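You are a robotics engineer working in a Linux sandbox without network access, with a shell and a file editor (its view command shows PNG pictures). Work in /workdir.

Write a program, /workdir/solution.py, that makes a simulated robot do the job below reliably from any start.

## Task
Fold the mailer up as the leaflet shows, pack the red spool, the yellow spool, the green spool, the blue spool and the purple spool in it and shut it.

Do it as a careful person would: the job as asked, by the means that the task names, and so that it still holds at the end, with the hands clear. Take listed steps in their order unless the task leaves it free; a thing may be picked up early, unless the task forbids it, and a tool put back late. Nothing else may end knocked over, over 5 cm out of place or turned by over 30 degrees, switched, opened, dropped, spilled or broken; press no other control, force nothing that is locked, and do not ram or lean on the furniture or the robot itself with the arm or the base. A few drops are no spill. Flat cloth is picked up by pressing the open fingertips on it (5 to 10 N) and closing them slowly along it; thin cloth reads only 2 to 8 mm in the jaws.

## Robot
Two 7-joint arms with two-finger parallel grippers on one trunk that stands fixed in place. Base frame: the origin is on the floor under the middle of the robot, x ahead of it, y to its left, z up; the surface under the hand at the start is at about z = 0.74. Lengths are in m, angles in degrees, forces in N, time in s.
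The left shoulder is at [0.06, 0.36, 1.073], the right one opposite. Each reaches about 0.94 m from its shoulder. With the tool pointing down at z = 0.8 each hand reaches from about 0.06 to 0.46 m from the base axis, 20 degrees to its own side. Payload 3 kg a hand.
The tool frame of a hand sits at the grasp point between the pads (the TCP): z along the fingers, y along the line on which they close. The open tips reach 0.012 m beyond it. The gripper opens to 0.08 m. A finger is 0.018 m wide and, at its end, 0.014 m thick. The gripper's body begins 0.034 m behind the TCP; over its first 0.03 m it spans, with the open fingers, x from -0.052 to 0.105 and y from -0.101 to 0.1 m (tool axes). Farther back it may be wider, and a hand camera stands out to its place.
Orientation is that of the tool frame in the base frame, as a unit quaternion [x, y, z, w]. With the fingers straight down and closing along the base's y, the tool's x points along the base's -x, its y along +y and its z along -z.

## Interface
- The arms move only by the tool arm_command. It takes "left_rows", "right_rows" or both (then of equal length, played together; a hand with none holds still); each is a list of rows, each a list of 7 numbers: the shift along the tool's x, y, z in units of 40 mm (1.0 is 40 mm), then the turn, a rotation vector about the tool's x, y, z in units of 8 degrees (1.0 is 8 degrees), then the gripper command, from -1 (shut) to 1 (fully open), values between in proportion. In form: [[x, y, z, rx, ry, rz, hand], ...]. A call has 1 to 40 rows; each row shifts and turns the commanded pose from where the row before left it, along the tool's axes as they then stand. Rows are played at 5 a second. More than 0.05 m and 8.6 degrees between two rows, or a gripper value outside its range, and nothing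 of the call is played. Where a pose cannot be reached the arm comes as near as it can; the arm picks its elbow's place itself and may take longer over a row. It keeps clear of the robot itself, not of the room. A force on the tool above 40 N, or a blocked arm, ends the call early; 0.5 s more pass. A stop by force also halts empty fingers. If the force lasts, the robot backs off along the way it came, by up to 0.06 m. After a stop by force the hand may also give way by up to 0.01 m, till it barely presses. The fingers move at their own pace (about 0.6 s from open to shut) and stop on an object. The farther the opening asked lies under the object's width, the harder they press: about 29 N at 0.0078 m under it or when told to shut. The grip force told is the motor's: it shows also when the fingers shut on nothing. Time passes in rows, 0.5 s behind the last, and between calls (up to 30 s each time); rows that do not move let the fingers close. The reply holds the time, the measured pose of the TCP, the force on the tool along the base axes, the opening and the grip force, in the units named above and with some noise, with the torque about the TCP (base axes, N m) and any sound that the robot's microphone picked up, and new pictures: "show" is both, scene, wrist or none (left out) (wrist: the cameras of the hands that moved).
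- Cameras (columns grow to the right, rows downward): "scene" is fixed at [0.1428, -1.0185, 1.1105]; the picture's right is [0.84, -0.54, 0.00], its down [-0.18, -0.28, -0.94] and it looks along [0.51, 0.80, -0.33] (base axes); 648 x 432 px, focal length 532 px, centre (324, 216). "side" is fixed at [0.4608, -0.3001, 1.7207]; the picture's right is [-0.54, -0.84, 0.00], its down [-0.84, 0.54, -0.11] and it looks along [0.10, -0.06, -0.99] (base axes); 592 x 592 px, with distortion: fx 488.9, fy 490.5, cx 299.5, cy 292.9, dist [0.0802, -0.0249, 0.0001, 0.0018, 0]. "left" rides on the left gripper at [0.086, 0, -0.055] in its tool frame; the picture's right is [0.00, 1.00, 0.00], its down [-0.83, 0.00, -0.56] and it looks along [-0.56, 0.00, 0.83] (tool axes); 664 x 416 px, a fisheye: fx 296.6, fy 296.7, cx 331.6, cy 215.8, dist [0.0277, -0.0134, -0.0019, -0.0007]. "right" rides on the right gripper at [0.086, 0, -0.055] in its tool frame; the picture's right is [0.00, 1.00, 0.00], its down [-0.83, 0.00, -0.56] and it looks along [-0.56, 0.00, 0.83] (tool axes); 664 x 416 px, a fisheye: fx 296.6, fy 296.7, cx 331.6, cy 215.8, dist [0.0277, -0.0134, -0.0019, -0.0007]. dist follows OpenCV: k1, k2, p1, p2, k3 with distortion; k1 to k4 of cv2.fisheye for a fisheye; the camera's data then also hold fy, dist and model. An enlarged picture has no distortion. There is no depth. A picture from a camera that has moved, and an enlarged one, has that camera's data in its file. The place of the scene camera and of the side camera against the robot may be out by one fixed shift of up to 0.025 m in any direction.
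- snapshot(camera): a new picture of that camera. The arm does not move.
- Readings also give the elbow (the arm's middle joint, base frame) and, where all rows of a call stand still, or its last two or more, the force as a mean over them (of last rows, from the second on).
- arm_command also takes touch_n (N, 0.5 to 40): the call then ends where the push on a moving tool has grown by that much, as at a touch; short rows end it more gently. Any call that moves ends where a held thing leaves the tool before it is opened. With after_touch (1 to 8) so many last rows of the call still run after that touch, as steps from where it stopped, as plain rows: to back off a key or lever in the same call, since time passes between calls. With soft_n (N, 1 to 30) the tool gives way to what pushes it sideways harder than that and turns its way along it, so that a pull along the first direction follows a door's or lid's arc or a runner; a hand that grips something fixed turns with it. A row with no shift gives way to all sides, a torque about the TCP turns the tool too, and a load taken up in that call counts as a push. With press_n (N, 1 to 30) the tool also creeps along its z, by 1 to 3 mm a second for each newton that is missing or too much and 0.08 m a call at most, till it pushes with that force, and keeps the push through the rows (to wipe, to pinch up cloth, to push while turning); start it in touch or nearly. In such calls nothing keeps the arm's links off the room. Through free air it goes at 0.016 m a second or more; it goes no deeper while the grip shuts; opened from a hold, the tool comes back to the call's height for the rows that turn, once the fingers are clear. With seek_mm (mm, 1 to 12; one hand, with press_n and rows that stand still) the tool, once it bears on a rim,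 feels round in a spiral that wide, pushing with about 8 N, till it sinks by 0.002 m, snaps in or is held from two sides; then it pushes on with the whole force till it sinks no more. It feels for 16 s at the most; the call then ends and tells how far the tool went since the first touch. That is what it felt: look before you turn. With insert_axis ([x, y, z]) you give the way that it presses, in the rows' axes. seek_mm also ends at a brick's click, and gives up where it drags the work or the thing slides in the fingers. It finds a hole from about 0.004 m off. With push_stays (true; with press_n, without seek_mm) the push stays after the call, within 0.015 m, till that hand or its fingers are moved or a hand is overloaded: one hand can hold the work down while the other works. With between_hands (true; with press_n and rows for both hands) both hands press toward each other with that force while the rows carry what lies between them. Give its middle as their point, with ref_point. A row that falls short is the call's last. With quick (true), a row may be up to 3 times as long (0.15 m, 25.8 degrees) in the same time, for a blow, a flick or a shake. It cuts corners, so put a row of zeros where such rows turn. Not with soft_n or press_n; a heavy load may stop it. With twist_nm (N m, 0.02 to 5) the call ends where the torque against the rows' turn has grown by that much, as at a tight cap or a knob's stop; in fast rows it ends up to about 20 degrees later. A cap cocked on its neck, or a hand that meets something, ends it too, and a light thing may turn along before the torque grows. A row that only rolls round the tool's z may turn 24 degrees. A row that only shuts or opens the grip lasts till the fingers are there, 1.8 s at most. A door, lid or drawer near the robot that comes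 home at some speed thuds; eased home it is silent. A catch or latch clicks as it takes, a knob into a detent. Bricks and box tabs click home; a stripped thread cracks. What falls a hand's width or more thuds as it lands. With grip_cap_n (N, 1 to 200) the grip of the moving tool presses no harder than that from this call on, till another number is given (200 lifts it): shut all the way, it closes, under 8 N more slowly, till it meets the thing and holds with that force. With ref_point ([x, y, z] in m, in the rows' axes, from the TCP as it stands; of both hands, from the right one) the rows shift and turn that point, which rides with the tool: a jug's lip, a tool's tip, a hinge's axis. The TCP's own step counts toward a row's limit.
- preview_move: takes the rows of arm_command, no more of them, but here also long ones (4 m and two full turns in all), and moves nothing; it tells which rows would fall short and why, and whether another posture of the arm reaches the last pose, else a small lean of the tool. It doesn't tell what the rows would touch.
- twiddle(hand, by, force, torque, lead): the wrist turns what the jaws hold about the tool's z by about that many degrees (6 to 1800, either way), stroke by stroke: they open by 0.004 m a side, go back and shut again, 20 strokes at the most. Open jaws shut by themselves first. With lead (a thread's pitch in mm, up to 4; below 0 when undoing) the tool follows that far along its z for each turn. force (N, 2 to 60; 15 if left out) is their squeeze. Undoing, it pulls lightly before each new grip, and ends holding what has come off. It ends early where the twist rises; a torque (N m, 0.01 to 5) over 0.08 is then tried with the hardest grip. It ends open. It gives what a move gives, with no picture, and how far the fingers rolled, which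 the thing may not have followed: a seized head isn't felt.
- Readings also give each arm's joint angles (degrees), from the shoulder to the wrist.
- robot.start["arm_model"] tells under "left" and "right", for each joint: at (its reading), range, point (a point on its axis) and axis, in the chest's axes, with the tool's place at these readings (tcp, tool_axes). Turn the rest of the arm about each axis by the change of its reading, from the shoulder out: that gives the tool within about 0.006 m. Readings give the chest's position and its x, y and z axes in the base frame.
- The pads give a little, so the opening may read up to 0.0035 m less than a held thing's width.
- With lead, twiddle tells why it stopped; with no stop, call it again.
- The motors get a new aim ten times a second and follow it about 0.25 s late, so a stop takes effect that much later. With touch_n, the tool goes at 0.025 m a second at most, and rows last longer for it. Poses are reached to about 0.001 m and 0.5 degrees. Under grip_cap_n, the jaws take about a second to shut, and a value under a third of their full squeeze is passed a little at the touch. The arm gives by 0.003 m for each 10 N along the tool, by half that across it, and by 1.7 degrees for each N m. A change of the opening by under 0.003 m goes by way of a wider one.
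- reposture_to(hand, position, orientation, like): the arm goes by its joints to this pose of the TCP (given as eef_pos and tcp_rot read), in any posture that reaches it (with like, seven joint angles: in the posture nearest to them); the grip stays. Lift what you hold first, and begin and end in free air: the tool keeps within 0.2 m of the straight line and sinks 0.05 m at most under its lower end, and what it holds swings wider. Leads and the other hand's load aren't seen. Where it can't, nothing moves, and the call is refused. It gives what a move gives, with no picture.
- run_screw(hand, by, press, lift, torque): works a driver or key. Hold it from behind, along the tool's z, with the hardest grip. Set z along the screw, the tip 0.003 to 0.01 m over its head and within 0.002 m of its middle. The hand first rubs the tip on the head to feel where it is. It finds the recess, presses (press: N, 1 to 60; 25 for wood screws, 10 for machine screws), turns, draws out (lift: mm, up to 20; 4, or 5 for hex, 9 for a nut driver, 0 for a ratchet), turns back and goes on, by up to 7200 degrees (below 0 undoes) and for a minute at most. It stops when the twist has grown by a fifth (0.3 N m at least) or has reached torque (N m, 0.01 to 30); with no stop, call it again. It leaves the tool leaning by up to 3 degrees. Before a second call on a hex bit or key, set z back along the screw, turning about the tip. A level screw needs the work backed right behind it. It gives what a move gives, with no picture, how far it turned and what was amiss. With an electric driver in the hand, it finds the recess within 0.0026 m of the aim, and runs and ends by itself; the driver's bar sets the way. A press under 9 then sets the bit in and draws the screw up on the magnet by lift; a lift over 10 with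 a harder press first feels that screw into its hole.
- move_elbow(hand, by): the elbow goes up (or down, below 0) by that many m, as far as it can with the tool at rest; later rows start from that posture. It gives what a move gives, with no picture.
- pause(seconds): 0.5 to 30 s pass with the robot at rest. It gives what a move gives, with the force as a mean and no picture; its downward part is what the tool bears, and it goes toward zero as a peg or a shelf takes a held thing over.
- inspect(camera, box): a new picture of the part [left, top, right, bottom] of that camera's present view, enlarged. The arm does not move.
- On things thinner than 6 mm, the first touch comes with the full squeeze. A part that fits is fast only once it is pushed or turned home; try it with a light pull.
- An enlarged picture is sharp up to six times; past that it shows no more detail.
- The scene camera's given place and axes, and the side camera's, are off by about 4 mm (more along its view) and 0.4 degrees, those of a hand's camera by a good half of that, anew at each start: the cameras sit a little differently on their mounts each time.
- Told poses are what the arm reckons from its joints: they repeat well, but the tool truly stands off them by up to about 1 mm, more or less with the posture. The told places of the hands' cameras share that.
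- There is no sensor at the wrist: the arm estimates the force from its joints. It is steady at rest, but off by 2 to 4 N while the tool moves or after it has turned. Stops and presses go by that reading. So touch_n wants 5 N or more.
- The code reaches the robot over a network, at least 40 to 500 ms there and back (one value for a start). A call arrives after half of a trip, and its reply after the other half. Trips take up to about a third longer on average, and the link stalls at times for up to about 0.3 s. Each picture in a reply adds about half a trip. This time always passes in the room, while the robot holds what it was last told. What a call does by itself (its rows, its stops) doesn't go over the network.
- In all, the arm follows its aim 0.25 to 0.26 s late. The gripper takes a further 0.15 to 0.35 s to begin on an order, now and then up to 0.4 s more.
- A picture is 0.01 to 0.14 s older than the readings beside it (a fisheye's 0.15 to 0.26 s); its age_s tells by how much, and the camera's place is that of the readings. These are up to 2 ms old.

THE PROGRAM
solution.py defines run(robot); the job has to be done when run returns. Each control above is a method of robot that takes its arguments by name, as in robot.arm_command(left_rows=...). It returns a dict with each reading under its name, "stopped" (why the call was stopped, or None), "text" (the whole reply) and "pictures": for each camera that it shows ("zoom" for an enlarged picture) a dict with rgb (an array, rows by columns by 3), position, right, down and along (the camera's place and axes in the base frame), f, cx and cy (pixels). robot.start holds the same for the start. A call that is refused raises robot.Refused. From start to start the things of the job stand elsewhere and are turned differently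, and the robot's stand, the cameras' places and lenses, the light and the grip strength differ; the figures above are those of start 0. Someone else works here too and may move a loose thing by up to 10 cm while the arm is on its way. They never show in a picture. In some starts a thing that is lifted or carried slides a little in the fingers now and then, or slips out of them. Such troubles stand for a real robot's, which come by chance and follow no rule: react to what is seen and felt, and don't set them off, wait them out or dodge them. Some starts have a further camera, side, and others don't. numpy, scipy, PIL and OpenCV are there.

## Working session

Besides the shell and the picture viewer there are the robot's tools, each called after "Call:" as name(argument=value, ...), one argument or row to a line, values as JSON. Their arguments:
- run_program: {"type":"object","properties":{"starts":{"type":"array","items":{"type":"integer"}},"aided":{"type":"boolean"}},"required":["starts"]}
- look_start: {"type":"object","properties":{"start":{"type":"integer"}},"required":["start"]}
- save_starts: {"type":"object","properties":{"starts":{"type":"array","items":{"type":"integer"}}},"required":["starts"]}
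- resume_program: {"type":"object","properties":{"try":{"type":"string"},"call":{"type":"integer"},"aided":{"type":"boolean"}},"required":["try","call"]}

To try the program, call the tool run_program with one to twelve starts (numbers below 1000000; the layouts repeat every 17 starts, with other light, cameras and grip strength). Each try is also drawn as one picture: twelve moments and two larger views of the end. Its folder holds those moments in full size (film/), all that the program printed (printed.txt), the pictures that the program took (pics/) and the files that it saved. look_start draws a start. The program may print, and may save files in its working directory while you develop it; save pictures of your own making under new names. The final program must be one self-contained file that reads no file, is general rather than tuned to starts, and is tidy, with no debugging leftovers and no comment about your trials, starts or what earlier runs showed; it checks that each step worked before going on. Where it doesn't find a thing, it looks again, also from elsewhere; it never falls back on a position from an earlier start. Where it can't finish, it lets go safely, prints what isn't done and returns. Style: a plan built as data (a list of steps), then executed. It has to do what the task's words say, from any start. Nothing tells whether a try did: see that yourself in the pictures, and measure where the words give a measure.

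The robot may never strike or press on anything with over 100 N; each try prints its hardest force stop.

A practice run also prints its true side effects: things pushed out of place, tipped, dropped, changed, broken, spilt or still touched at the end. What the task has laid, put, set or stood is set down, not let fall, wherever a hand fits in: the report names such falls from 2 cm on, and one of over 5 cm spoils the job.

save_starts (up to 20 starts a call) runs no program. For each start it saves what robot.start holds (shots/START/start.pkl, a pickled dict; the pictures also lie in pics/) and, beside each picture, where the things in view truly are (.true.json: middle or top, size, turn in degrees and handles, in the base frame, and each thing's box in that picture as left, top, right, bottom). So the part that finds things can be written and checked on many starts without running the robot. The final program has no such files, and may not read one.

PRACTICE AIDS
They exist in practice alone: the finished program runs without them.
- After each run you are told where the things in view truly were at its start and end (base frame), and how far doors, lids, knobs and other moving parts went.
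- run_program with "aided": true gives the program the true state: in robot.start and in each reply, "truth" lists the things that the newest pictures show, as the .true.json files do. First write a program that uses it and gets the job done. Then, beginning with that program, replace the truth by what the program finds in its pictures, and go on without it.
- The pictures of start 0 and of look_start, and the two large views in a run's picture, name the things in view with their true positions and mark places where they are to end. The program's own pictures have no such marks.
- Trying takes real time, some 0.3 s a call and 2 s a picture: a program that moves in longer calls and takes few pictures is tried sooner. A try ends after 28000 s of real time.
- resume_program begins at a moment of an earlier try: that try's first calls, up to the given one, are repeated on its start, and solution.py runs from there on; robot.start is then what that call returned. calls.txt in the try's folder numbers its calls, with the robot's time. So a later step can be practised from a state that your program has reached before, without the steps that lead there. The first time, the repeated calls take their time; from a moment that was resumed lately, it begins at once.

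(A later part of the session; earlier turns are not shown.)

```bash
cd /workdir && cat src/fold.py
```

```text
# ---------------------------------------------------------------- folding the tray

OVER_TRAY, OVER_LID = 65, 215         # safe heights for the fingertips
SKIM = 0.4                            # a fingertip that pushes the card's edge stays this far off the table
UNWOUND, ELBOW_OUT = [0, 0, 0, 160, 0, 20, -80], [-65, 50, 75, 145, -70, 42, -28]    # postures of the right arm


def unwind_wrist(job):
    """Work near the right shoulder can turn that wrist over, which shortens the arm's reach."""
    arms = job.arms
    if abs(arms.twist()) > 105:
        arms.travel({"left": ASIDE["left"]}, OVER_TRAY)
        arms.travel({"right": aim((380, -340, 130), 90, (-12, 0))}, 130)
        arms.reposture(UNWOUND)


def hold(job, hand, x, y, other, lean=12):
    """Press the card on the table with one hand, while the other hand goes to the aim other.

    The right elbow is swung out for this, so that the left wrist gets past that forearm.
    """
    arms, s = job.arms, SIDE[hand]

    def at(z, pace, lean=lean):
        return job.frame.aim((s * x, y, z), 90 * s, (lean * s, 0), pace=pace, contact=(FINGER_HALF * s, 0))

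    arms.travel({hand: at(105, FAST, 12), OTHER[hand]: job.frame.aim((-s * 150, 0, 105), -90 * s)}, OVER_TRAY)
    if hand == "right" and arms.twist() > -45:
        arms.reposture(ELBOW_OUT)
    job.look(*HANDS)
    arms.travel({hand: at(7, BRISK), OTHER[hand]: other}, 0)
    arms.go(hand, at(0, CREEP), at(-5, SLOW))


def fold_side(job, hand):
    """Catch the side's edge with a fingertip, lift it, then get under it and push it well past upright."""
    arms, s, name, length = job.arms, SIDE[hand], hand + " side", 45

    def at(out, z, pace=EASY):
        lean = s * np.interp(out, [-14, 5], [12, 0]), 0
        return job.frame.aim((s * (91.5 + out), 0, z), 90 * s, lean, pace=pace, contact=(-s * FINGER_HALF, 0))

    hold(job, OTHER[hand], 55, 0, at(length + 7, OVER_TRAY, FAST))
    job.look(hand, loose=[name])
    if job.angles[name] < 15:
        level, bite = arms.feel_table({hand: at(length + 6, 0)})[hand] + SKIM, length - 5
        arms.go(hand, *[at(length + 6, level)] * 2,
                *(at(bite * cos(a), bite * sin(a) + level, SLOW) for a in (0, *range(0, 56, 5))),
                *(at((length + 5) * cos(a), length * sin(a) - 5) for a in (43, 27)))
    arms.go(hand, at(length + 5, 3),
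            *(at((length - 2) * cos(a), length * sin(a) - 10) for a in range(20, 91, 10)),
            *(at(35 * cos(a) + 1.4 * sin(a), 1.4 + 35 * sin(a) - 1.4 * cos(a)) for a in np.linspace(97, 142, 7)))
    arms.wait(4)
    arms.go(hand, *(at(35 * cos(a), 35 * sin(a)) for a in (120, 100, 80, 50)), at(15, 150, FAST))
    job.look(hand, loose=[name], expect={name: 79})
    job.require(job.angles[name] > 40, f"the {name} doesn't stand")


# How an ear is swept: its end of the side, where the finger pushes it, how far the hand turns with it, its last lean
# outward, its first and last lean toward the lid, how far it is swept at each try, and the least angle it may rest at.
Sweep = namedtuple("Sweep", "end radius z follow outward leans angles least")
SWEEPS = {"back": Sweep(1, 43, 18, 0, 0, (0, 12), (165, 167, 169), 76),
          "front": Sweep(-1, 33, 14, 50, 15, (8, -4), (113, 120, 127), 63)}


def fold_ears(job, hand):
    """Sweep a side's two ears round their corners, pushing low down so that the side stays upright."""
    arms, s = job.arms, SIDE[hand]
    ears = {f"{hand} {end} ear": sweep for end, sweep in SWEEPS.items()}

    def at(sweep, a, z=None, pace=EASY):
        e, turned = sweep.end, np.clip(a, 0, sweep.follow)
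        inward, outward = sweep.radius * sin(a) - 1.4 * cos(a), sweep.radius * cos(a) + 1.4 * sin(a)
        corner = turn(s * e * turned * UP) @ [s * FINGER_HALF * np.clip((a - turned - 90) / 20, -1, 1), -e * FINGER, 0]
        lean = s * np.interp(a, [70, 130], [13, sweep.outward]), np.interp(a, [45, 95], sweep.leans)
        return job.frame.aim((s * (91.5 - inward), e * (63.2 + outward), z or sweep.z), s * (90 + e * turned), lean,
                             pace=pace, contact=corner[:2])

    beside = job.frame.aim((s * 115, 0, 95), s * 90)
    hold(job, OTHER[hand], 68, 0, beside)
    for tries in range(4):
        view = job.view(hand)
        job.locate([view])
        job.angles.update({name: trace_ear(view, job.state(), name) for name in ears})
        to_do = [sweep for name, sweep in ears.items() if job.angles[name] < sweep.least]
        if not to_do:
            return
        job.require(tries < 3, "an ear springs back")
        for sweep in to_do:
            arms.travel({hand: at(sweep, -27, pace=BRISK)}, 72)
            arms.go(hand, *(at(sweep, a) for a in np.linspace(0, sweep.angles[tries], 8)))
            arms.wait(2)
            arms.go(hand, *(at(sweep, a) for a in np.linspace(sweep.angles[tries], 45, 5)[1:]), at(sweep, 45, 72, FAST))
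        arms.go(hand, beside)


def lift_front(job):
    """Lift the blank's front edge with a fingertip, so that it stays off the table."""
    arms = job.arms

    def at(out, z, pace=SLOW):
        return job.frame.aim((-20, -66.5 - out, z), -90, pace=pace, contact=(0, FINGER))

    hold(job, "right", 76, 30, at(115, OVER_TRAY, FAST), lean=4)
    for strokes in range(5):
        job.look("left", loose=["front wall", "wall top"])
        length, slope = job.front_edge()
        if slope > 11:
            return
        job.require(strokes < 4, "the front wall lies flat")
        level = arms.feel_table({"left": at(length + 6, 0)})["left"] + SKIM
        arc = [(90.5 - 0.05 * a, max(a, slope - 4)) for a in (0, *range(0, 61, 3))]
        arms.go("left", *[at(length + 6, level)] * 2,
                *(at(r * cos(a), r * sin(a) + level, 6 if a else SLOW) for r, a in arc),
                *(at((length + 8) * cos(a), length * sin(a) - 5, EASY) for a in (50, 35, 20)), at(115, OVER_TRAY, FAST))
        job.angles.update({"front wall": 20, "wall top": 8})


def astride_front(job, y, z, opening, pace=SLOW, lean=(0, 0)):
    """The left hand's aim with the pad of its outer finger at y and z."""
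    return job.frame.aim((-6, y, z), -90, lean, opening, pace, contact=(0, -opening / 2))


def has_front(arms):
    return 7 < arms.opening("left") < 11.5


def roll_front(job):
    """Curl the front over the ears with one finger, and pinch the inner wall against the outer one.

    The front is bent to a hook first, and pressed level before it is quite upright: else it throws the ears inward.
    """
    arms = job.arms

    def leading(y, z, pace=8):
        return astride_front(job, y - FINGER - 42, z, 42, pace)

    hold(job, "right", 75, 108, leading(-180, OVER_TRAY, FAST))
    job.look("left")
    length, slope = job.front_edge()
    y, z = -66.5 - length * cos(slope), max(length * sin(slope) - 11, 2)
    curl = (y, z), (-138, 38), (-121, 50), (-105, 56), (-84, 65), (-61, 67), (-45, 62)
    arms.travel({"left": leading(y - 15, z, BRISK)}, 0)
    arms.go("left", *(leading(*point) for point in curl if point[0] >= y))
    job.look(*HANDS, expect={"front wall": 82, "wall top": 54, "inner wall": max(job.angles["inner wall"], 12),
                             "left front ear": 94, "right front ear": 94})
    arms.go("left", leading(-37, 52, SLOW), leading(-36, 45, SLOW), astride_front(job, -73, 44, 38))
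    pinch_front(job)


def pinch_front(job):
    """With one finger behind the front wall, push the inner wall down with the other, and shut the jaws on both."""
    arms = job.arms
    down = (-72, 40, 38), (-68.5, 30, 38), *[(-68.5, 26, 31)] * 4, (-68, 7, 31)
    pinch = *[(-69, 7, 24)] * 3, *[(-64, 7, 0)] * 4
    for _ in range(5):
        path = down + pinch if arms.opening("left") > 27 else pinch
        arms.go("left", *(astride_front(job, *point) for point in path))
        if has_front(arms):
            return
    raise Trouble("the inner wall isn't rolled in")


def catch_front(job):
    """Get the rolled front back into the jaws, after it has sprung open."""
    path = (-112, 75, 80), (-112, 28, 80), (-90, 35, 80), (-69, 41, 80), *[(-69, 42, 38)] * 5
    aims = [astride_front(job, *point, 8, (0, -15)) for point in path]
    hold(job, "right", 75, 108, changed(aims[0], pace=FAST))
    job.arms.go("left", *aims)
    pinch_front(job)


def seat_front(job):
    """Work the tabs into their slots: the palm's edge bears on the wall while the jaws pinch and ease it by turns."""
    arms = job.arms
    if not has_front(arms):
        catch_front(job)
    y = job.frame.from_base(arms.measured("left")[:3])[1] - 1

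    def at(z, opening, pace=CREEP, lean=-10):
        return job.frame.aim((-10, y, z), -90, (lean, 0), opening, pace)

    arms.go("left", *[changed(arms.aim["left"], opening=11)] * 4, at(9, 11), at(-2, 11))
    for _ in range(8):
        arms.go("left", *[at(-2, 7)] * 5, at(-5, 7, 1), at(-2, 7), *[at(-2, 10.5)] * 4)
        if arms.clicks >= 2:
            break
    arms.go("left", *[at(4, 30, SLOW)] * 3, at(OVER_TRAY, 30, BRISK, 0))
    if arms.clicks < 2:
        arms.go("left", at(110, 30, FAST, 0))
        job.look("left", loose=["front wall"], expect={"front wall": 50, "wall top": 51, "inner wall": 60})
        job.require(job.angles["front wall"] > 75, "the front has sprung open")
    job.angles.update(dict.fromkeys(TRAY, 90))
    arms.go("left", *[at(OVER_TRAY, 0, FAST, 0)] * 3, at(54, 0, EASY, 0), at(38, 0, SLOW, 0))
    arms.go("left", at(OVER_TRAY, 0, EASY, 0))
    job.require(arms.clicks >= 2, "the tabs haven't clicked home")


TRAY = ["front wall", "wall top", "inner wall",
        *(f"{hand} {name}" for hand in HANDS for name in ("side", "front ear", "back ear"))]


# ---------------------------------------------------------------- folding the lid

LID_PARTS = ["left wing", "right wing", "flap"]


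def raise_lid(job):
    """Tip the tray by its front wall, so that a finger gets under the lid, and swing the lid up."""
    arms = job.arms

    def wall(z, opening=0, tilt=0, pace=SLOW):
        point = -40, -67.9 + 4.8 * cos(tilt) - z * sin(tilt), z * cos(tilt) + 4.8 * sin(tilt)
        return job.frame.aim(point, -90, (0, -tilt), opening, pace)

    def under(a, x=56, pace=20):
        point = x, 66.5 + 180 * cos(a) + FINGER * min(1, a / 50), 180 * sin(a)
        return job.frame.aim(point, 90, (38, 0), pace=pace, contact=(-FINGER_HALF, 0))

    arms.travel({"left": wall(70, 34, pace=FAST), "right": under(17, 112, FAST)}, OVER_TRAY)
    job.look("left")
    arms.travel({"left": wall(8, 34, pace=BRISK)}, 0)
    arms.go("left", wall(5, 34), *[wall(5)] * 5, *(wall(5, tilt=a) for a in np.linspace(0, 17, 9)))
    arms.go("right", under(17, pace=EASY))
    arms.move({"right": [under(a) for a in np.linspace(18, 32, 9)],
               "left": [*(wall(5, tilt=a) for a in np.linspace(17, 0, 9)), wall(-5)]})
    arms.go("right", *(under(a) for a in range(35, 111, 5)))
    arms.wait(2.5)
    arms.go("right", *(under(a) for a in range(100, 44, -11)), under(45, 170, FAST))
    arms.go("left", wall(5), *[wall(5, 34)] * 3, wall(70, 34, pace=BRISK))
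    view_lid(job, expect={"back wall": 44, "lid": 8})
    job.require(job.angles["back wall"] > 28, "the back wall isn't up")


def view_lid(job, *loose, expect=()):
    """Look at the open box from both sides."""
    job.arms.travel({hand: job.frame.aim((SIDE[hand] * 170, 70, OVER_LID), SIDE[hand] * 50, opening=60)
                     for hand in HANDS}, 0)
    job.look(*HANDS, loose=["back wall", "lid", *loose], expect=expect)


def lid_axes(back, lid):
    """The middle of the lid's hinge, the way out along the lid, and the way its inside faces."""
    out = np.array([0, cos(back + lid), sin(back + lid)])
    return np.array([0, 66.5 + 45.5 * cos(back), 1.4 + 45.5 * sin(back)]), out, np.cross(ACROSS, out)


class Fold(namedtuple("Fold", "frame point along out inward slant yaw")):
    """A crease in the air: a point of it, its direction, the way out along the flat panel and the way it folds."""

    def aim(self, angle, radius, opening, ahead=0.0, pace=EASY):
        """Jaws astride the panel as it stands at this angle, reaching in at a slant from the crease's end."""
        panel = self.out * cos(angle) + self.inward * sin(angle)
        normal = self.inward * cos(angle) - self.out * sin(angle)
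        z = -self.along * cos(self.slant) - panel * sin(self.slant)
        x = panel * cos(self.slant) - self.along * sin(self.slant)
        tip = self.frame.to_base(self.point + radius * panel + ahead * normal)
        return aim_along(tip, self.frame.axes @ np.c_[x, np.cross(z, x), z], self.yaw, opening, pace)

    def swing(self, start, end):
        return [self.aim(a, 26, 0) for a in np.linspace(start, end, abs(end - start) // 7 + 2)[1:]]


def fold_wings_and_flap(job):
    """Crease the wings and the flap, one hand at a time, while the other hand steadies the lid by a wing."""
    arms = job.arms
    hinge, out, inward = lid_axes(job.angles["back wall"], job.angles["lid"])
    wings = {hand: Fold(job.frame, hinge + 80 * out + 87 * s * ACROSS, out, s * ACROSS, inward, 55, 30 * s)
             for hand, s in SIDE.items()}
    flap = Fold(job.frame, hinge + 123 * out + 48 * ACROSS, ACROSS, out, inward, 55, -20)

    def take_flat(wing):
        return [wing.aim(0, 70, 60, pace=FAST), wing.aim(0, 48, 60), wing.aim(0, 26, 60), *[wing.aim(0, 26, 0)] * 5]

    def press_on_lid(wing):
        """The jaws narrow on their way in, so that the wing can't stand between them as a strut."""
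        return [wing.aim(0, 55, 38, 2, FAST), wing.aim(0, 25, 38, 2), wing.aim(0, -4, 38, 2, 6),
                wing.aim(0, -16, 22, 1, 2.5), *[wing.aim(0, -16, 0, 1.5)] * 5]

    def leave(wing):
        return [*[wing.aim(0, -16, 38, 2)] * 3, wing.aim(0, 55, 38, 2)]

    flat = [hand for hand in ("right", "left") if job.angles[hand + " wing"] < 40]
    arms.move({hand: take_flat(wing) if hand in flat else press_on_lid(wing) for hand, wing in wings.items()})
    job.require(min(map(arms.opening, HANDS)) > 1, "a wing isn't in the jaws")
    for hand in flat:
        wing = wings[hand]
        arms.go(hand, *wing.swing(0, 112))
        arms.wait(2)
        job.angles[hand + " wing"] = 102
        arms.go(hand, *wing.swing(112, 66), *[wing.aim(66, 26, 25)] * 3, wing.aim(66, 55, 25),
                *(wing.aim(a, 55, 38, 2) for a in np.linspace(66, 0, 10)[1:]))
        arms.go(hand, *press_on_lid(wing))
    job.require(max(map(arms.opening, HANDS)) < 9, "a wing doesn't lie on the lid")
    over, resting = changed(leave(wings["right"])[-1], pace=FAST), round(job.angles["flap"])
    over[:3] += 95 * job.frame.axes @ out
    arms.go("right", *leave(wings["right"]), over, flap.aim(0, 62, 44, pace=FAST), flap.aim(resting, 62, 44),
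            flap.aim(resting, 26, 44), *[flap.aim(resting, 26, 0)] * 5)
    job.require(arms.opening("right") > 1, "the flap isn't in the jaws")
    arms.go("right", *flap.swing(resting, 104))
    job.angles["flap"] = 54
    arms.go("right", *flap.swing(104, 55))
    arms.go("left", *leave(wings["left"]))
    arms.go("right", *[flap.aim(55, 26, 25)] * 3, flap.aim(55, 75, 25))
    view_lid(job, *LID_PARTS)
    job.require(min(job.angles[name] for name in LID_PARTS) > 35, "the wings and the flap don't stay folded")


# ---------------------------------------------------------------- shutting

def shut(job):
    """Swing the lid over with the right hand, tuck the flap in with the left, and press the lid home."""
    arms, jaw_line = job.arms, np.array([-sin(15), cos(15)])

    def behind(back, lid, along, pace=EASY, opening=80):
        """The front finger against the outside of the lid."""
        hinge, out, inward = lid_axes(back, lid)
        return job.frame.aim(hinge + along * out - 3 * inward + 32 * ACROSS, 105, 25 * jaw_line, opening, pace,
                             contact=-(opening / 2 + FINGER) * jaw_line)

    def astride(ajar, gap, above=0, pace=SLOW):
        """The front finger on the lid, the rear finger gap behind the back wall."""
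        z = 48.4 + (68.5 - gap) * np.tan(np.radians(ajar)) + above
        return job.frame.aim((29, gap, z), 105, 25 * jaw_line, 80, pace, contact=-40 * jaw_line)

    def steady(z, pace, y=-68):
        return job.frame.aim((-108, y, z), 0, (0, -37), 80, pace)

    def tuck(ajar, droop, along=27, pace=SLOW):
        y = 66.5 - 123 * cos(ajar) - along * cos(droop) - 1.4 * sin(droop)
        z = 46.9 + 123 * sin(ajar) - along * sin(droop) + 1.4 * cos(droop)
        return job.frame.aim((-15, y, z), 0, (0, -23), 76, pace, contact=(0, FINGER_HALF))

    view_lid(job)
    resting = job.angles["back wall"], job.angles["lid"], 110
    start = behind(*resting, FAST, 0)
    start[:3] += job.frame.axes @ [0, 32, 0]
    arms.travel({"right": changed(start, z=OVER_LID), "left": steady(56, BRISK)}, 85)
    arms.go("left", steady(40, SLOW))
    arms.go("right", start, *(behind(*stage, 20, 0) for stage in np.linspace(resting, (85, 14, 97), 7)),
            *[behind(85, 14, 97, FAST)] * 3, *(behind(90, lid, 90) for lid in np.linspace(15, 53, 8)))
    arms.go("left", steady(52, SLOW, -72), steady(60, BRISK, -110), job.frame.aim((-15, -112, 75), 0, (0, -23), 76))
    arms.trim("left")
    job.look("left", expect={"back wall": 91, "lid": 50})
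    arms.go("right", astride(30, 4), astride(20, 4), astride(20, 0))
    arms.go("left", tuck(21, 0, 42, EASY), *(tuck(21, droop) for droop in range(5, 96, 15)))
    arms.move({"left": [tuck(17, 98, 25), tuck(13, 102, 19)], "right": [astride(16, 0), astride(11, 0)]})
    arms.go("left", job.frame.aim((-15, -100, 60), 0, (0, -23), 76, EASY))
    arms.go("right", astride(10, 3), astride(3, 3))
    job.require(arms.force("right")[2] < 18, "the flap stands on the front wall")
    arms.go("right", astride(0, 4, -2))
    arms.wait(3)
    arms.go("right", astride(0, 6, 10), astride(0, 10, 70, BRISK))
    view_lid(job, expect={"back wall": 88, "lid": 92, "flap": 88})
    job.require(job.angles["back wall"] + job.angles["lid"] > 175, "the lid stands ajar")
```

```bash
cd /workdir && cat src/carry.py
```

```text
# ---------------------------------------------------------------- moving spools

LOW, OVER_WALL = 38, 60               # the fingertips' heights for carrying a spool


def grip_yaw(job, hand, colour, wanted):
    """The yaw near wanted at which the open fingers have room on both sides of the spool."""
    taken = job.cluttered | job.spool_cells(but=colour)
    if job.angles["front wall"] > 45:
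        taken |= cover(job.frame, PANELS["floor"].outline) & ~cover(job.frame, mirrored((84, -54), (84, 56)))
    room, place = room_from(taken), job.spools[colour]

    def merit(yaw):
        fingers = [room[cell_of(place + reach * np.array([-sin(yaw), cos(yaw)]))] for reach in (-44, -30, 30, 44)]
        return min(*fingers, 26) - abs(yaw - wanted) / 30

    return max(SIDE[hand] * np.arange(-15, 121, 15), key=merit)


def pick(job, hand, colour, yaw):
    """Look at a spool from close above it, and take it."""
    arms = job.arms
    for _ in range(4):
        place = job.spools[colour]
        arms.travel({hand: aim((*place, 75), grip_yaw(job, hand, colour, yaw), opening=64)}, 75)
        job.require(colour in job.look_at_spools(hand), f"the {colour} spool isn't to be seen")
        if apart(place, job.spools[colour]) < 12:
            break
    boxed = cover(job.frame, PANELS["floor"].outline)[cell_of(job.spools[colour])]
    grip = aim((*job.spools[colour], 6 + CARD * boxed), arms.aim[hand][3], opening=50 if boxed else 64, pace=EASY)
    arms.go(hand, changed(grip, z=52, pace=BRISK), grip, *[changed(grip, opening=12)] * 4)
    job.picked[hand] = arms.aim[hand]
    require_held(job, hand)


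def has_spool(arms, hand):
    return arms.aim[hand][6] == 12 and 17 < arms.opening(hand) < 46


def require_held(job, hand):
    job.require(has_spool(job.arms, hand), "the spool isn't in the jaws")


def carry(job, hand, goal, height):
    """Take the held spool over the aim goal."""
    job.arms.move({hand: [changed(job.arms.aim[hand], z=height, pace=BRISK), changed(goal, height, 12, FAST)]}, patience=0)
    require_held(job, hand)


def put(job, hand, goal, height):
    """Carry the held spool to the aim goal at this height, set it down and let go."""
    carry(job, hand, goal, height)
    job.arms.move({hand: [changed(goal, goal[2] + 14, 12, BRISK), changed(goal, opening=12, pace=SLOW)]}, patience=0)
    job.arms.go(hand, *[changed(goal, opening=45)] * 4, changed(goal, 75, 45, BRISK))


def park(job, colour, needed):
    """Set a spool down at the nearest free place off the needed cells."""
    place = job.spools[colour]
    hand = "left" if reaches("left", place) and place[1] > job.frame.origin[1] else "right"
    cells = np.moveaxis(GRID, -1, 0)
    on_table = (cells[0] > job.spot.origin[0] - 55) & (cells[1] > min(y for _, y in job.spools.values()) - 8)
    free = (on_table & reaches(hand, cells) & (reaches("left", cells) | (cells[1] < job.spot.origin[1]))
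            & (room_from(needed) > 40) & (room_from(job.cluttered | job.spool_cells(but=colour)) > 58))
    job.require(free.any(), f"there is no free place for the {colour} spool")
    goal = GRID[free][np.argmin((distance_from(place) + np.maximum(cells[1] - 60, 0))[free])]
    job.arms.travel({OTHER[hand]: ASIDE[OTHER[hand]]}, OVER_TRAY)
    pick(job, hand, colour, 45 * SIDE[hand])
    goal = aim(goal + 6 * UP, job.arms.aim[hand][3])
    put(job, hand, goal, LOW)
    job.spools[colour] = goal[:2]
    job.arms.go(hand, *[changed(goal, 90, 70)] * 2)
    job.require(colour in job.look_at_spools(hand), f"the {colour} spool isn't where it was set aside")


def packed(job):
    """Which spools are at their places. The hands look from far enough off to leave each other room to work."""
    aims = {hand: job.frame.aim((s * 255, 0, 200), s * 90, opening=80) for hand, s in SIDE.items()}
    job.arms.move({hand: [changed(a, z=max(job.arms.aim[hand][2], 110)), a] for hand, a in aims.items()})
    job.arms.trim(*HANDS)
    views = [job.view(hand) for hand in HANDS]
    job.locate(views)
    seen = find_spools(views)
    job.spools.update(seen)
    return [colour for colour, place in seen.items() if apart(job.frame.from_base([*place, 0]), PLACES[colour]) < 11]


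def pack(job, colour):
    """Put a spool at its place in the box."""
    if colour in packed(job):
        return
    x, y, yaw = PLACES[colour]
    across = job.frame.from_base([*job.spools[colour], 0])[0]
    hand = "left" if reaches("left", job.spools[colour]) and across < 0 else "right"
    pick(job, hand, colour, 90 * SIDE[hand])
    if abs(across) > 170:
        carry(job, hand, job.frame.aim((205 * np.sign(across), y, 0), yaw * SIDE[hand]), LOW)
    job.look(OTHER[hand])
    put(job, hand, job.frame.aim((x, y, 6 + CARD), yaw * SIDE[hand]), OVER_WALL)
    job.require(colour in packed(job), f"the {colour} spool isn't at its place in the box")


def count_spools(job):
    """See that no spool has left its place."""
    for colour in sorted(set(PLACES) - set(packed(job))):
        pack(job, colour)


# ---------------------------------------------------------------- moving the blank

ASIDE = {"left": aim((500, 280, OVER_LID), -55, opening=70), "right": aim((590, -620, OVER_LID), 55, opening=70)}
WORK_ROOM = mirrored((150, -66), (145, 120), (134, 222), (80, 284))    # what folding needs free of tall things
HAND_ROOM = [(-165, -265), (165, -265), (165, 190), (245, 190), (245, 500), (-165, 500)]    # ... and of spools

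# Where a hand can bear on the flat blank's edge: the point, the yaw that faces it, and the opening.
Touch = namedtuple("Touch", "point yaw opening")
GRIPS = [(Touch((-136.5, 0), -90, 70), Touch((136.5, 0), 90, 70)),
         (Touch((-87.2, -143), -90, 0), Touch((87.2, -143), 90, 0)),
         (Touch((0, -165), 0, 76), Touch((0, 271), 180, 76))]
SHOVES = [Touch((s * 136, 44), s * 90, 70) for s in (-1, 1)]


def choose_spot(job):
    """Where both hands reach all round the blank, and nothing stands in their way.

    The blank's front points well to the left of the right shoulder, so that the left hand has room there.
    """

    def cost(frame):
        def distance(hand, *point):
            return apart(frame.to_base((*point, 0)), SHOULDER[hand])

        x, y = frame.origin[:2] - SHOULDER["right"]
        strains = distance("left", -45, 215) - 860, 220 - distance("right", 0, -225), 322 - distance("right", 70, -105)
        return (np.sum(cover(frame, WORK_ROOM) & job.cluttered) * 4 + np.maximum(strains, 0) @ (8, 8, 2)
                + apart(frame.origin, (475, -180)) + 4 * abs(np.degrees(np.arctan2(y, x)) - 23 - frame.heading))

    return min((Frame(x, y, heading) for x in range(435, 476, 10) for y in range(-280, -129, 10)
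                for heading in range(-12, 7, 3)), key=cost)


def touching(frame, hand, touch, gap=0, z=0, pace=FAST):
    out = np.array([sin(touch.yaw), -cos(touch.yaw)])
    yaw = 90 * SIDE[hand] + wrap(frame.heading + touch.yaw - 90 * SIDE[hand])
    return aim(frame.to_base((*touch.point + (FINGER_HALF + gap) * out, z)), yaw, opening=touch.opening, pace=pace)


def can_grip(frame, grip):
    aims = {hand: touching(frame, hand, touch) for hand, touch in grip.items()}
    return all(reaches(hand, a) and abs(a[3] - 90 * SIDE[hand]) < 52 for hand, a in aims.items())


def way_between(start, goal, cluttered):
    """The blank's poses on its way. It goes toward the robot first; a wide turn is made where it has room."""
    swing = (goal.heading - start.heading + 130) % 360 - 130
    first = np.array([*start.to_base(MIDDLE)[:2], start.heading])
    last = np.array([*goal.to_base(MIDDLE)[:2], start.heading + swing])
    if abs(swing) > 55:
        cramped = np.maximum(0, 255 - room_from(cluttered & (GRID[..., 0] > 480)))
        pivot = GRID.reshape(-1, 3)[np.argmin(distance_from((535, -220)) + 5 * cramped), :2]
        stops = [first, (*pivot, first[2]), (*pivot, last[2]), last]
    else:
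        stops = [first, (min(first[0], last[0]), (first[1] + last[1]) / 2, first[2] + swing / 3), last]
    poses = [first]
    for stop in stops[1:]:
        poses += list(np.linspace(poses[-1], stop, int(np.linalg.norm((stop - poses[-1]) / (11, 11, 3))) + 2)[1:])
    return [Frame(*Frame(*pose).to_base(-MIDDLE)[:2], pose[2]) for pose in poses]


def plan_carries(frame, goal, cluttered):
    """The grips that bring the blank to the goal, each with the poses that it takes it through.

    Where the left hand can't reach the blank, the right hand shoves it over.
    """
    carries = []
    while len(carries) < 5 and (apart(frame.origin, goal.origin) > 9 or abs(wrap(frame.heading - goal.heading)) > 3):
        way = way_between(frame, goal, cluttered)
        grips = [dict(zip(HANDS, pair[::order])) for pair in GRIPS for order in (1, -1)]
        lengths = [next((i for i, pose in enumerate(way) if not can_grip(pose, grip)), len(way)) for grip in grips]
        if max(lengths) > 2:
            carries.append((grips[np.argmax(lengths)], way[:max(lengths)]))
        else:
            touch = min(SHOVES, key=lambda shove: frame.to_base((*shove.point, 0))[1])
            way = [Frame(*frame.to_base(-far * sin(touch.yaw) * ACROSS)[:2], frame.heading) for far in range(0, 57, 8)]
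            carries.append(({"right": touch}, way))
        frame = carries[-1][1][-1]
    return carries


def slide(job, grip, way):
    """Take the blank by its edges and slide it through these poses, if it lies at the first of them."""
    arms = job.arms

    def aims(pose, gap, z, pace=FAST):
        return {hand: touching(pose, hand, touch, gap, z, pace) for hand, touch in grip.items()}

    arms.travel({**ASIDE, **aims(way[0], 8, 90)}, 75)
    job.look(*grip)
    error = job.frame.pose - way[0].pose
    if np.hypot(*error[:2]) > 10 or abs(wrap(error[2])) > 3:
        return
    way = [Frame(*pose.pose + wrap(error) * part) for pose, part in zip(way, np.linspace(1, 0, len(way)))]
    levels = arms.feel_table(aims(way[0], 7, 0))
    stages = *[(way[0], 7, SLOW)] * 2, (way[0], -2.5, 3), *((pose, -2.5, 6) for pose in way)
    with suppress(Trouble):    # a fingertip that comes to rub on the table ends the way early
        arms.move({hand: [aims(pose, gap, levels[hand] + SKIM + 0.2, pace)[hand] for pose, gap, pace in stages]
                   for hand in grip})
    job.frame = min(way, key=lambda pose: sum(apart(a, arms.aim[hand]) for hand, a in aims(pose, -2.5, 0).items()))
    arms.move({hand: [a, changed(a, z=90, pace=FAST)] for hand, a in aims(job.frame, 8, 4, SLOW).items()})
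    job.look(*grip)


def swept_by(carries):
    """The table's cells that the blank and the hands pass over."""
    cells = np.zeros(GRID.shape[:2], bool)
    for grip, way in carries:
        for pose in way:
            cells |= cover(pose, BLANK)
            for hand, touch in grip.items():
                cells |= distance_from(touching(pose, hand, touch, -15)) < 55
    return cells


def bring_blank(job):
    """Slide the blank to the work spot between the two hands, after setting aside the spools in its way."""
    job.spot = choose_spot(job)
    for _ in range(25):
        unwind_wrist(job)
        carries = plan_carries(job.frame, job.spot, job.cluttered)
        needed = cover(job.spot, HAND_ROOM) | swept_by(carries)
        room = room_from(needed)
        in_the_way = [colour for colour, place in job.spools.items() if room[cell_of(place)] < 27]
        if in_the_way:
            park(job, max(in_the_way, key=lambda colour: job.spools[colour][1]), needed)
        elif carries:
            slide(job, *carries[0])
        else:
            return
    raise Trouble("the blank doesn't come to the work spot")
```

```bash
cd /workdir && cat src/plan.py src/dev.py; cat tr rs lg ed.py
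```

```text
# ---------------------------------------------------------------- the job

class Job:
    """What is known of the mailer, the spools and the table."""

    def __init__(self, robot):
        self.arms = Arms(robot)
        self.frame = None
        self.spot = None
        self.angles = dict.fromkeys(CREASES, 0.0)
        self.spools = {}
        self.picked = {}
        self.cluttered = None
        self.mounts = {hand: np.zeros(6) for hand in HANDS}
        self.wood = {hand: View(hand, robot.start["pictures"][hand], {}).wood for hand in HANDS}

    @staticmethod
    def require(condition, complaint):
        if not condition:
            raise Trouble(complaint)

    def state(self):
        return np.r_[self.frame.pose, [self.angles[name] for name in CREASES]]

    def take(self, state):
        self.frame, self.angles = Frame(*state[:2], wrap(state[2])), dict(zip(CREASES, state[3:]))

    def front_edge(self):
        """How far the inner wall's free edge is from the floor's front crease, and at what slope."""
        _, y, z = self.frame.from_base(Shape(self.state()).at("inner wall", (0, -162, 0)))
        return np.hypot(y + 66.5, z), np.degrees(np.arctan2(z, -66.5 - y))

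    def view(self, hand):
        picture = self.arms.note(self.arms.robot.snapshot(camera=hand))["pictures"][hand]
        view = View(hand, picture, {h: self.arms.measured(h) for h in HANDS}, self.wood[hand])
        view.mount(self.mounts[hand])
        return view

    def views_from(self, stations):
        views = []
        for aims in stations:
            self.arms.travel(aims, min(a[2] for a in aims.values()))
            views += map(self.view, aims)
        return views

    def look(self, *hands, loose=(), expect=()):
        self.angles.update(expect)
        self.locate([self.view(hand) for hand in hands], loose)

    def locate(self, views, loose=()):
        """Fit the mailer to these views. The loose creases may stand at any angle, and it may have been moved."""

        def fitted(pose):
            state = np.r_[pose, self.state()[3:]]
            for crease in loose:
                state = scan(views, state, crease, self.cluttered)
            doubt = [4, 4, 2, *(8 if name in loose or self.angles[name] > 4 else 0 for name in CREASES)]
            state, _, agreement = fit(views, state, self.mounts, doubt)
            return agreement, state

        self.agreement, state = fitted(self.frame.pose)
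        for good_enough, span in (0.8, (120, 120, 30)), (0.35, (240, 240, 180)):
            if self.agreement < good_enough:
                elsewhere = max(map(fitted, search(views, state, span)[:2]), key=lambda result: result[0])
                if elsewhere[0] > max(self.agreement + 0.1, 0.55):
                    self.agreement, state = elsewhere
        self.require(self.agreement > 0.35, "the mailer isn't to be seen")
        self.take(state)

    def look_at_spools(self, hand):
        """Note the spools that stand near this hand, and tell which they are."""
        view = self.view(hand)
        seen = {colour: place for colour, place in find_spools([view]).items()
                if apart(place, view.eye) < 1.2 * view.eye[2]}
        self.spools.update(seen)
        return seen

    def spool_cells(self, but=None, radius=19):
        cells = np.zeros(GRID.shape[:2], bool)
        for colour, place in self.spools.items():
            if colour != but:
                cells |= distance_from(place) < radius
        return cells


STATIONS = [{"left": aim((420, -60, 290), 0, opening=80), "right": aim((400, -480, 290), 0, opening=80)},
            {"left": aim((600, -80, 290), -70, opening=80), "right": aim((620, -560, 290), 70, opening=80)},
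            {"left": aim((560, 130, 290), -120, opening=80), "right": aim((620, -300, 290), 120, opening=80)},
            {"left": aim((400, -200, 290), -90, opening=80), "right": aim((420, -640, 290), 90, opening=80)}]


def look_round(job):
    """Views of the table from high up: from two places, and from more while a spool is missing."""
    views = job.views_from(STATIONS[:2])
    for aims in STATIONS[2:]:
        if len(find_spools(views)) < len(PLACES):
            views += job.views_from([aims])
    return views


def survey(job):
    """Find the blank, the spools and the free part of the table."""
    views = look_round(job)
    flat = np.zeros(len(CREASES))
    fits = [fit(views, np.r_[pose, flat], job.mounts, np.r_[10, 10, 5, flat], 1)
            for pose in search(views, np.r_[560, -330, 0, flat], (210, 270, 180))]
    state, mounts, agreement = max(fits, key=lambda result: result[2])
    job.require(agreement > 0.7, "the flat mailer isn't to be seen")
    job.take(state)
    job.mounts = mounts
    for view in views:
        view.mount(mounts[view.hand])
    job.spools = find_spools(views)
    job.require(len(job.spools) == len(PLACES), "a spool isn't to be seen")
    job.cluttered = find_clutter(views, (room_from(cover(job.frame, BLANK)) < 6) | job.spool_cells(radius=30))


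def calibrate(job):
    """See the flat blank from three sides with each hand, which tells how the cameras sit on their mounts."""
    views = job.views_from([{hand: job.frame.aim((s * x, y, 130), s * yaw) for hand, s in SIDE.items()}
                            for x, y, yaw in ((125, 170, 150), (110, 40, 90), (130, -40, 20))])
    state, mounts, agreement = fit(views, job.state(), job.mounts, np.r_[5, 5, 2, np.zeros(len(CREASES))], 1)
    job.require(agreement > 0.7, "the flat mailer isn't where it was put")
    job.take(state)
    job.mounts = mounts


# Where each spool goes in the box, and the yaw of the hand that sets it down.
PLACES = {"red": (-50, -7, 90), "yellow": (0, -7, 90), "green": (50, -7, 90), "blue": (31, 32, 0), "purple": (-31, 32, 0)}

Step = namedtuple("Step", "name act arguments", defaults=[()])
PLAN = [
    Step("find the things", survey),
    Step("bring the blank between the hands", bring_blank),
    Step("calibrate the cameras", calibrate),
    Step("fold the right side up", fold_side, ["right"]),
    Step("fold the left side up", fold_side, ["left"]),
    Step("fold the left ears in", fold_ears, ["left"]),
    Step("fold the right ears in", fold_ears, ["right"]),
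    Step("lift the front wall", lift_front),
    Step("roll the inner wall over", roll_front),
    Step("seat the tabs", seat_front),
    Step("raise the back wall and the lid", raise_lid),
    Step("fold the wings and the flap in", fold_wings_and_flap),
    *(Step(f"pack the {colour} spool", pack, [colour]) for colour in PLACES),
    Step("count the spools in the box", count_spools),
    Step("shut the lid", shut),
]


def let_go(job):
    """Put back a spool that is still held, release the card, and back the hands out, the lower one last."""
    arms = job.arms
    for hand in sorted(HANDS, key=lambda hand: -arms.aim[hand][2]):
        for goal in job.picked.get(hand), changed(arms.aim[hand], z=8):
            if has_spool(arms, hand):
                with suppress(Trouble):
                    put(job, hand, goal, OVER_WALL)
        free = changed(arms.aim[hand], opening=40 if 1 < arms.opening(hand) < 40 else None, pace=EASY)
        back = free.copy()
        back[:3] -= 80 * tcp_of(free)[1][:, 2] * (free[2] < OVER_LID - 5)
        with suppress(Trouble):
            arms.go(hand, free, free, free, back)
    unwind_wrist(job)
    for hand in ("right", "left"):
        now = arms.aim[hand]
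        arms.travel({hand: ASIDE[hand]}, OVER_LID if job.angles["back wall"] > 15 else now[2])


def find_again(job):
    """Look for the mailer and the spools anew."""
    views = look_round(job)
    tray_done = job.arms.clicks >= 2
    job.locate(views, ["back wall", "lid", *LID_PARTS] if tray_done else ["left side", "right side", "front wall"])
    job.spools.update(find_spools(views))


def attempt(job, step):
    """Do a step. After a mishap let go, look again and start it anew. Tells whether it is done."""
    for mishaps in range(4):
        try:
            if mishaps:
                let_go(job)
                if job.frame:
                    find_again(job)
            unwind_wrist(job)
            step.act(job, *step.arguments)
            return True
        except (Trouble, job.arms.robot.Refused) as trouble:
            print(f"Couldn't {step.name}: {trouble}")
    return False


def run(robot):
    job, left_to_do = Job(robot), list(PLAN)
    while left_to_do and attempt(job, left_to_do[0]):
        left_to_do.pop(0)
    if left_to_do:
        print("Not done:", "; ".join(step.name for step in left_to_do))
    attempt(job, Step("take the hands away", let_go))

# ---- development helpers (aided) ----
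import pickle, traceback
np.set_printoptions(precision=1,suppress=True,linewidth=200)
TR={}; FRESH=[]; SHOTS=[]; NOW={'step':''}; USE_TRUTH=False; VERBOSE=True
TN={k:'mailer '+k.replace('wing','lid wing').replace('flap','lid flap') for k in CREASES}
AB={k:''.join(w[0] for w in k.split()) for k in CREASES}
def log(*a): open('log.txt','a').write(' '.join(str(x) for x in a)+'\n')
def _take(r):
    if r.get('truth'):
        FRESH[:]=[t['name'] for t in r['truth']]
        for t in r['truth']: TR[t['name']]=t
def true_frame():
    m=TR['mailer']; c=np.array(m['centre'][:2])*1e3; a=m['yaw']
    return Frame(*c,wrap(a+90))
def true_state():
    ang={k:TR.get(TN[k],{}).get('now',0) for k in CREASES}
    if 'mailer back wall' not in FRESH and 'mailer lid' in FRESH:
        p=true_frame().from_base(np.array(TR['mailer lid']['pivot'])*1e3-TABLE_Z*UP); ang['back wall']=np.degrees(np.arctan2(p[2]-1.4,p[1]-66.5)); TR.setdefault('mailer back wall',{})['now']=ang['back wall']
    return np.r_[true_frame().pose,[ang[k] for k in CREASES]]
def show(st,fresh=True):
    return f"{st[0]:.0f},{st[1]:.0f},{st[2]:.0f} "+' '.join(f"{AB[k]}{v:.0f}" for k,v in zip(CREASES,st[3:]) if abs(v)>1.5 and not (k in TRAY and abs(v-90)<2.5) and (not fresh or TN[k] in FRESH or k=='back wall'))
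_note=Arms.note; CALLS=[0]
def note(self,r):
    _take(r); CALLS[0]+=1
    if r.get('stopped'): log('  STOP',r['stopped'][:130])
    extra=[l for l in r.get('text','').split('\n') if l and not l.startswith(('t:','left_','right_','chest','left joints','right joints','stopped in','stops so far')) and 'times; it has' not in l]
    _note(self,r)
    if not r.get('pictures'):
        if extra: log('  TEXT',' / '.join(extra)[:200])
        if VERBOSE and NOW.get('job') and NOW['job'].frame:
            fr=true_frame() if 'mailer' in TR else NOW['job'].frame
            log(f" .{CALLS[0]} {self.reading['t']:.0f}s",show(true_state())+f" t{TR['mailer']['tilt']}" if 'mailer' in TR else '',*[f"| {fr.from_base(self.measured(h)[:3]).round()} F{(self.force(h)@fr.axes).round()} o{self.opening(h):.1f} g{self.reading[h+'_finger_force']:.0f} j{self.reading[h+'_joint angles'][4]:.0f}" for h in HANDS])
    return r
Arms.note=note
_view=Job.view
def view(self,hand):
    v=_view(self,hand); p=dict(v.picture); p['rgb']=cv2.imencode('.png',p['rgb'])[1]
    rec=dict(step=NOW['step'],call=CALLS[0],hand=hand,picture=p,hands=v.hands,wood=v.wood,mount=self.mounts[hand],truth=true_state() if 'mailer' in TR else None,spools={c:np.array(TR[c+' spool']['centre'])*1e3 for c in PLACES if c+' spool' in TR},prior=self.state() if self.frame else None,look=NOW.get('look'))
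    pickle.dump(rec,open('looks.pkl','ab')); return v
Job.view=view
_locate=Job.locate
def locate(self,views,loose=()):
    pickle.dump(dict(locate=len(views),loose=loose,prior=self.state(),call=CALLS[0],step=NOW['step']),open('looks.pkl','ab'))
    try: _locate(self,views,loose)
    except Trouble as e:
        log('  LOOK TROUBLE',e,self.agreement)
        if not USE_TRUTH: raise
    st=self.state(); who=''.join(v.hand[0] for v in views)
    if 'mailer' in TR:
        t=true_state(); log(f'  look{CALLS[0]}',who,f'{self.agreement:.2f} err',(st-t)[:3],show(st,False))
        if USE_TRUTH: self.take(t)
    else: log(f'  look{CALLS[0]}',who,f'{self.agreement:.2f}',show(st,False))
Job.locate=locate
_te=trace_ear
def trace_ear(v,s,n):
    a=_te(v,s,n); log('  ear',AB[n],a); return a
_wb=packed
def packed(job):
    r=_wb(job); log('  box',*[f"{c[0]}{job.frame.from_base([*p,0])[:2].round()}" for c,p in job.spools.items()]); return r
_las=Job.look_at_spools
def las(self,hand):
    seen=_las(self,hand); log('  spools',hand[0],*[f"{c}{p-np.array(TR[c+' spool']['centre'][:2])*1e3 if c+' spool' in TR else p.round()}" for c,p in seen.items()]); return seen
Job.look_at_spools=las
_attempt=attempt
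def print(*a):
    import builtins,sys
    e=sys.exc_info()[1]
    log('TROUBLE',*[str(x)[:150] for x in a],[(f.name,f.lineno) for f in traceback.extract_tb(e.__traceback__)][1:] if e else '')
def attempt(job,step):
    NOW['step']=step.name; NOW['job']=job; log('##',step.name,CALLS[0],round(job.arms.reading['t']))
    ok=_attempt(job,step)
    if ok and step.act in (survey,calibrate): log('  mounts',*job.mounts.values(),'err',job.frame.pose-true_frame().pose if 'mailer' in TR else '')
    if ok and step.act is bring_blank: log('  spot',job.spot.pose)
    if ok: pickle.dump((step.name,CALLS[0],{k:(v.pose if isinstance(v,Frame) else v) for k,v in vars(job).items() if k!='arms'},job.arms.aim),open('jobs.pkl','ab'))
    return ok
_run=run
def run(robot):
    _take(robot.start)
    try: _run(robot)
    except Exception: log(traceback.format_exc()[-900:])

_play=Arms.play; CHUNK={}
def play(self,tracks,patience):
    n=CHUNK.get(NOW['step'],40)
    for i in range(0,len(next(iter(tracks.values())))-1,n): _play(self,{h:t[i:i+n+1] for h,t in tracks.items()},patience)
Arms.play=play
def revive(robot,saved):
    _take(robot.start); name,CALLS[0],d,aims=pickle.loads(saved); job=Job.__new__(Job); job.arms=Arms(robot); job.arms.aim=aims
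    for k,v in d.items(): setattr(job,k,Frame(*v) if k in('frame','spot') else v)
    for k in CREASES: TR.setdefault(TN[k],{'now':job.angles[k]})
    job.arms.trim(*HANDS); job.arms.travel({h:changed(job.arms.aim[h],z=max(job.arms.aim[h][2],30)) for h in HANDS},0)
    return job,[s.name for s in PLAN].index(name)+1
#!/bin/bash
# troubles of a run: ./tr 041 [lines before]
for d in /workdir/runs/${1}*; do echo "== $(basename $d)"; sed 's/  */ /g; s/\[ /[/g; s/\. / /g; s/\.\]/]/g; s/(the readings are.*\[(/[(/; s/out of reach, approached as far as the arm can//' $d/log.txt | grep -v '^ STOP' | grep -B${2:-1} -E 'TROUBLE|Traceback' | grep -v '^--' | cut -c1-230 | head -${3:-12}; done
#!/usr/bin/env python3
# ./rs RUN 'step done prefix' nsteps ['extra code']  -> builds a resuming solution.py
import sys,pickle,glob,os,zlib
f=open(sorted(glob.glob(f'runs/{sys.argv[1]}*'))[-1]+'/jobs.pkl','rb')
while True:
    r=pickle.load(f)
    if r[0].startswith(sys.argv[2]): break
open('tmp/x.py','w').write(f'''
import zlib
SAVED=zlib.decompress({zlib.compress(pickle.dumps(r))!r})
def after(job): pass
{sys.argv[4] if len(sys.argv)>4 else ''}
def run(robot):
    try:
        job,i=revive(robot,SAVED); NOW['job']=job
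        for s in PLAN[i:i+{sys.argv[3]}]:
            NOW['step']=s.name; log('##',s.name,CALLS[0]); unwind_wrist(job); s.act(job,*s.arguments)
            pickle.dump((s.name,CALLS[0],{{k:(v.pose if isinstance(v,Frame) else v) for k,v in vars(job).items() if k!='arms'}},job.arms.aim),open('jobs.pkl','ab'))
        after(job)
    except Exception: log(traceback.format_exc()[-700:])
''')
os.system('./mk tmp/x.py'); print('resume at call',r[1])
#!/bin/bash
cat $(ls -d /workdir/runs/${1}* | tail -1)/log.txt | sed 's/  */ /g; s/\[ /[/g; s/\. / /g; s/\.\]/]/g'
def sub(f,a,b):
    f='/workdir/src/'+f+'.py'; s=open(f).read(); assert s.count(a)==1,(f,s.count(a),a); open(f,'w').write(s.replace(a,b))
def between(f,a,z,b):
    """replace from a up to (not including) z"""
    f='/workdir/src/'+f+'.py'; s=open(f).read(); assert s.count(a)==1,(f,s.count(a),a); i=s.index(a); j=s.index(z,i+1) if z else len(s); open(f,'w').write(s[:i]+b+s[j:])
```

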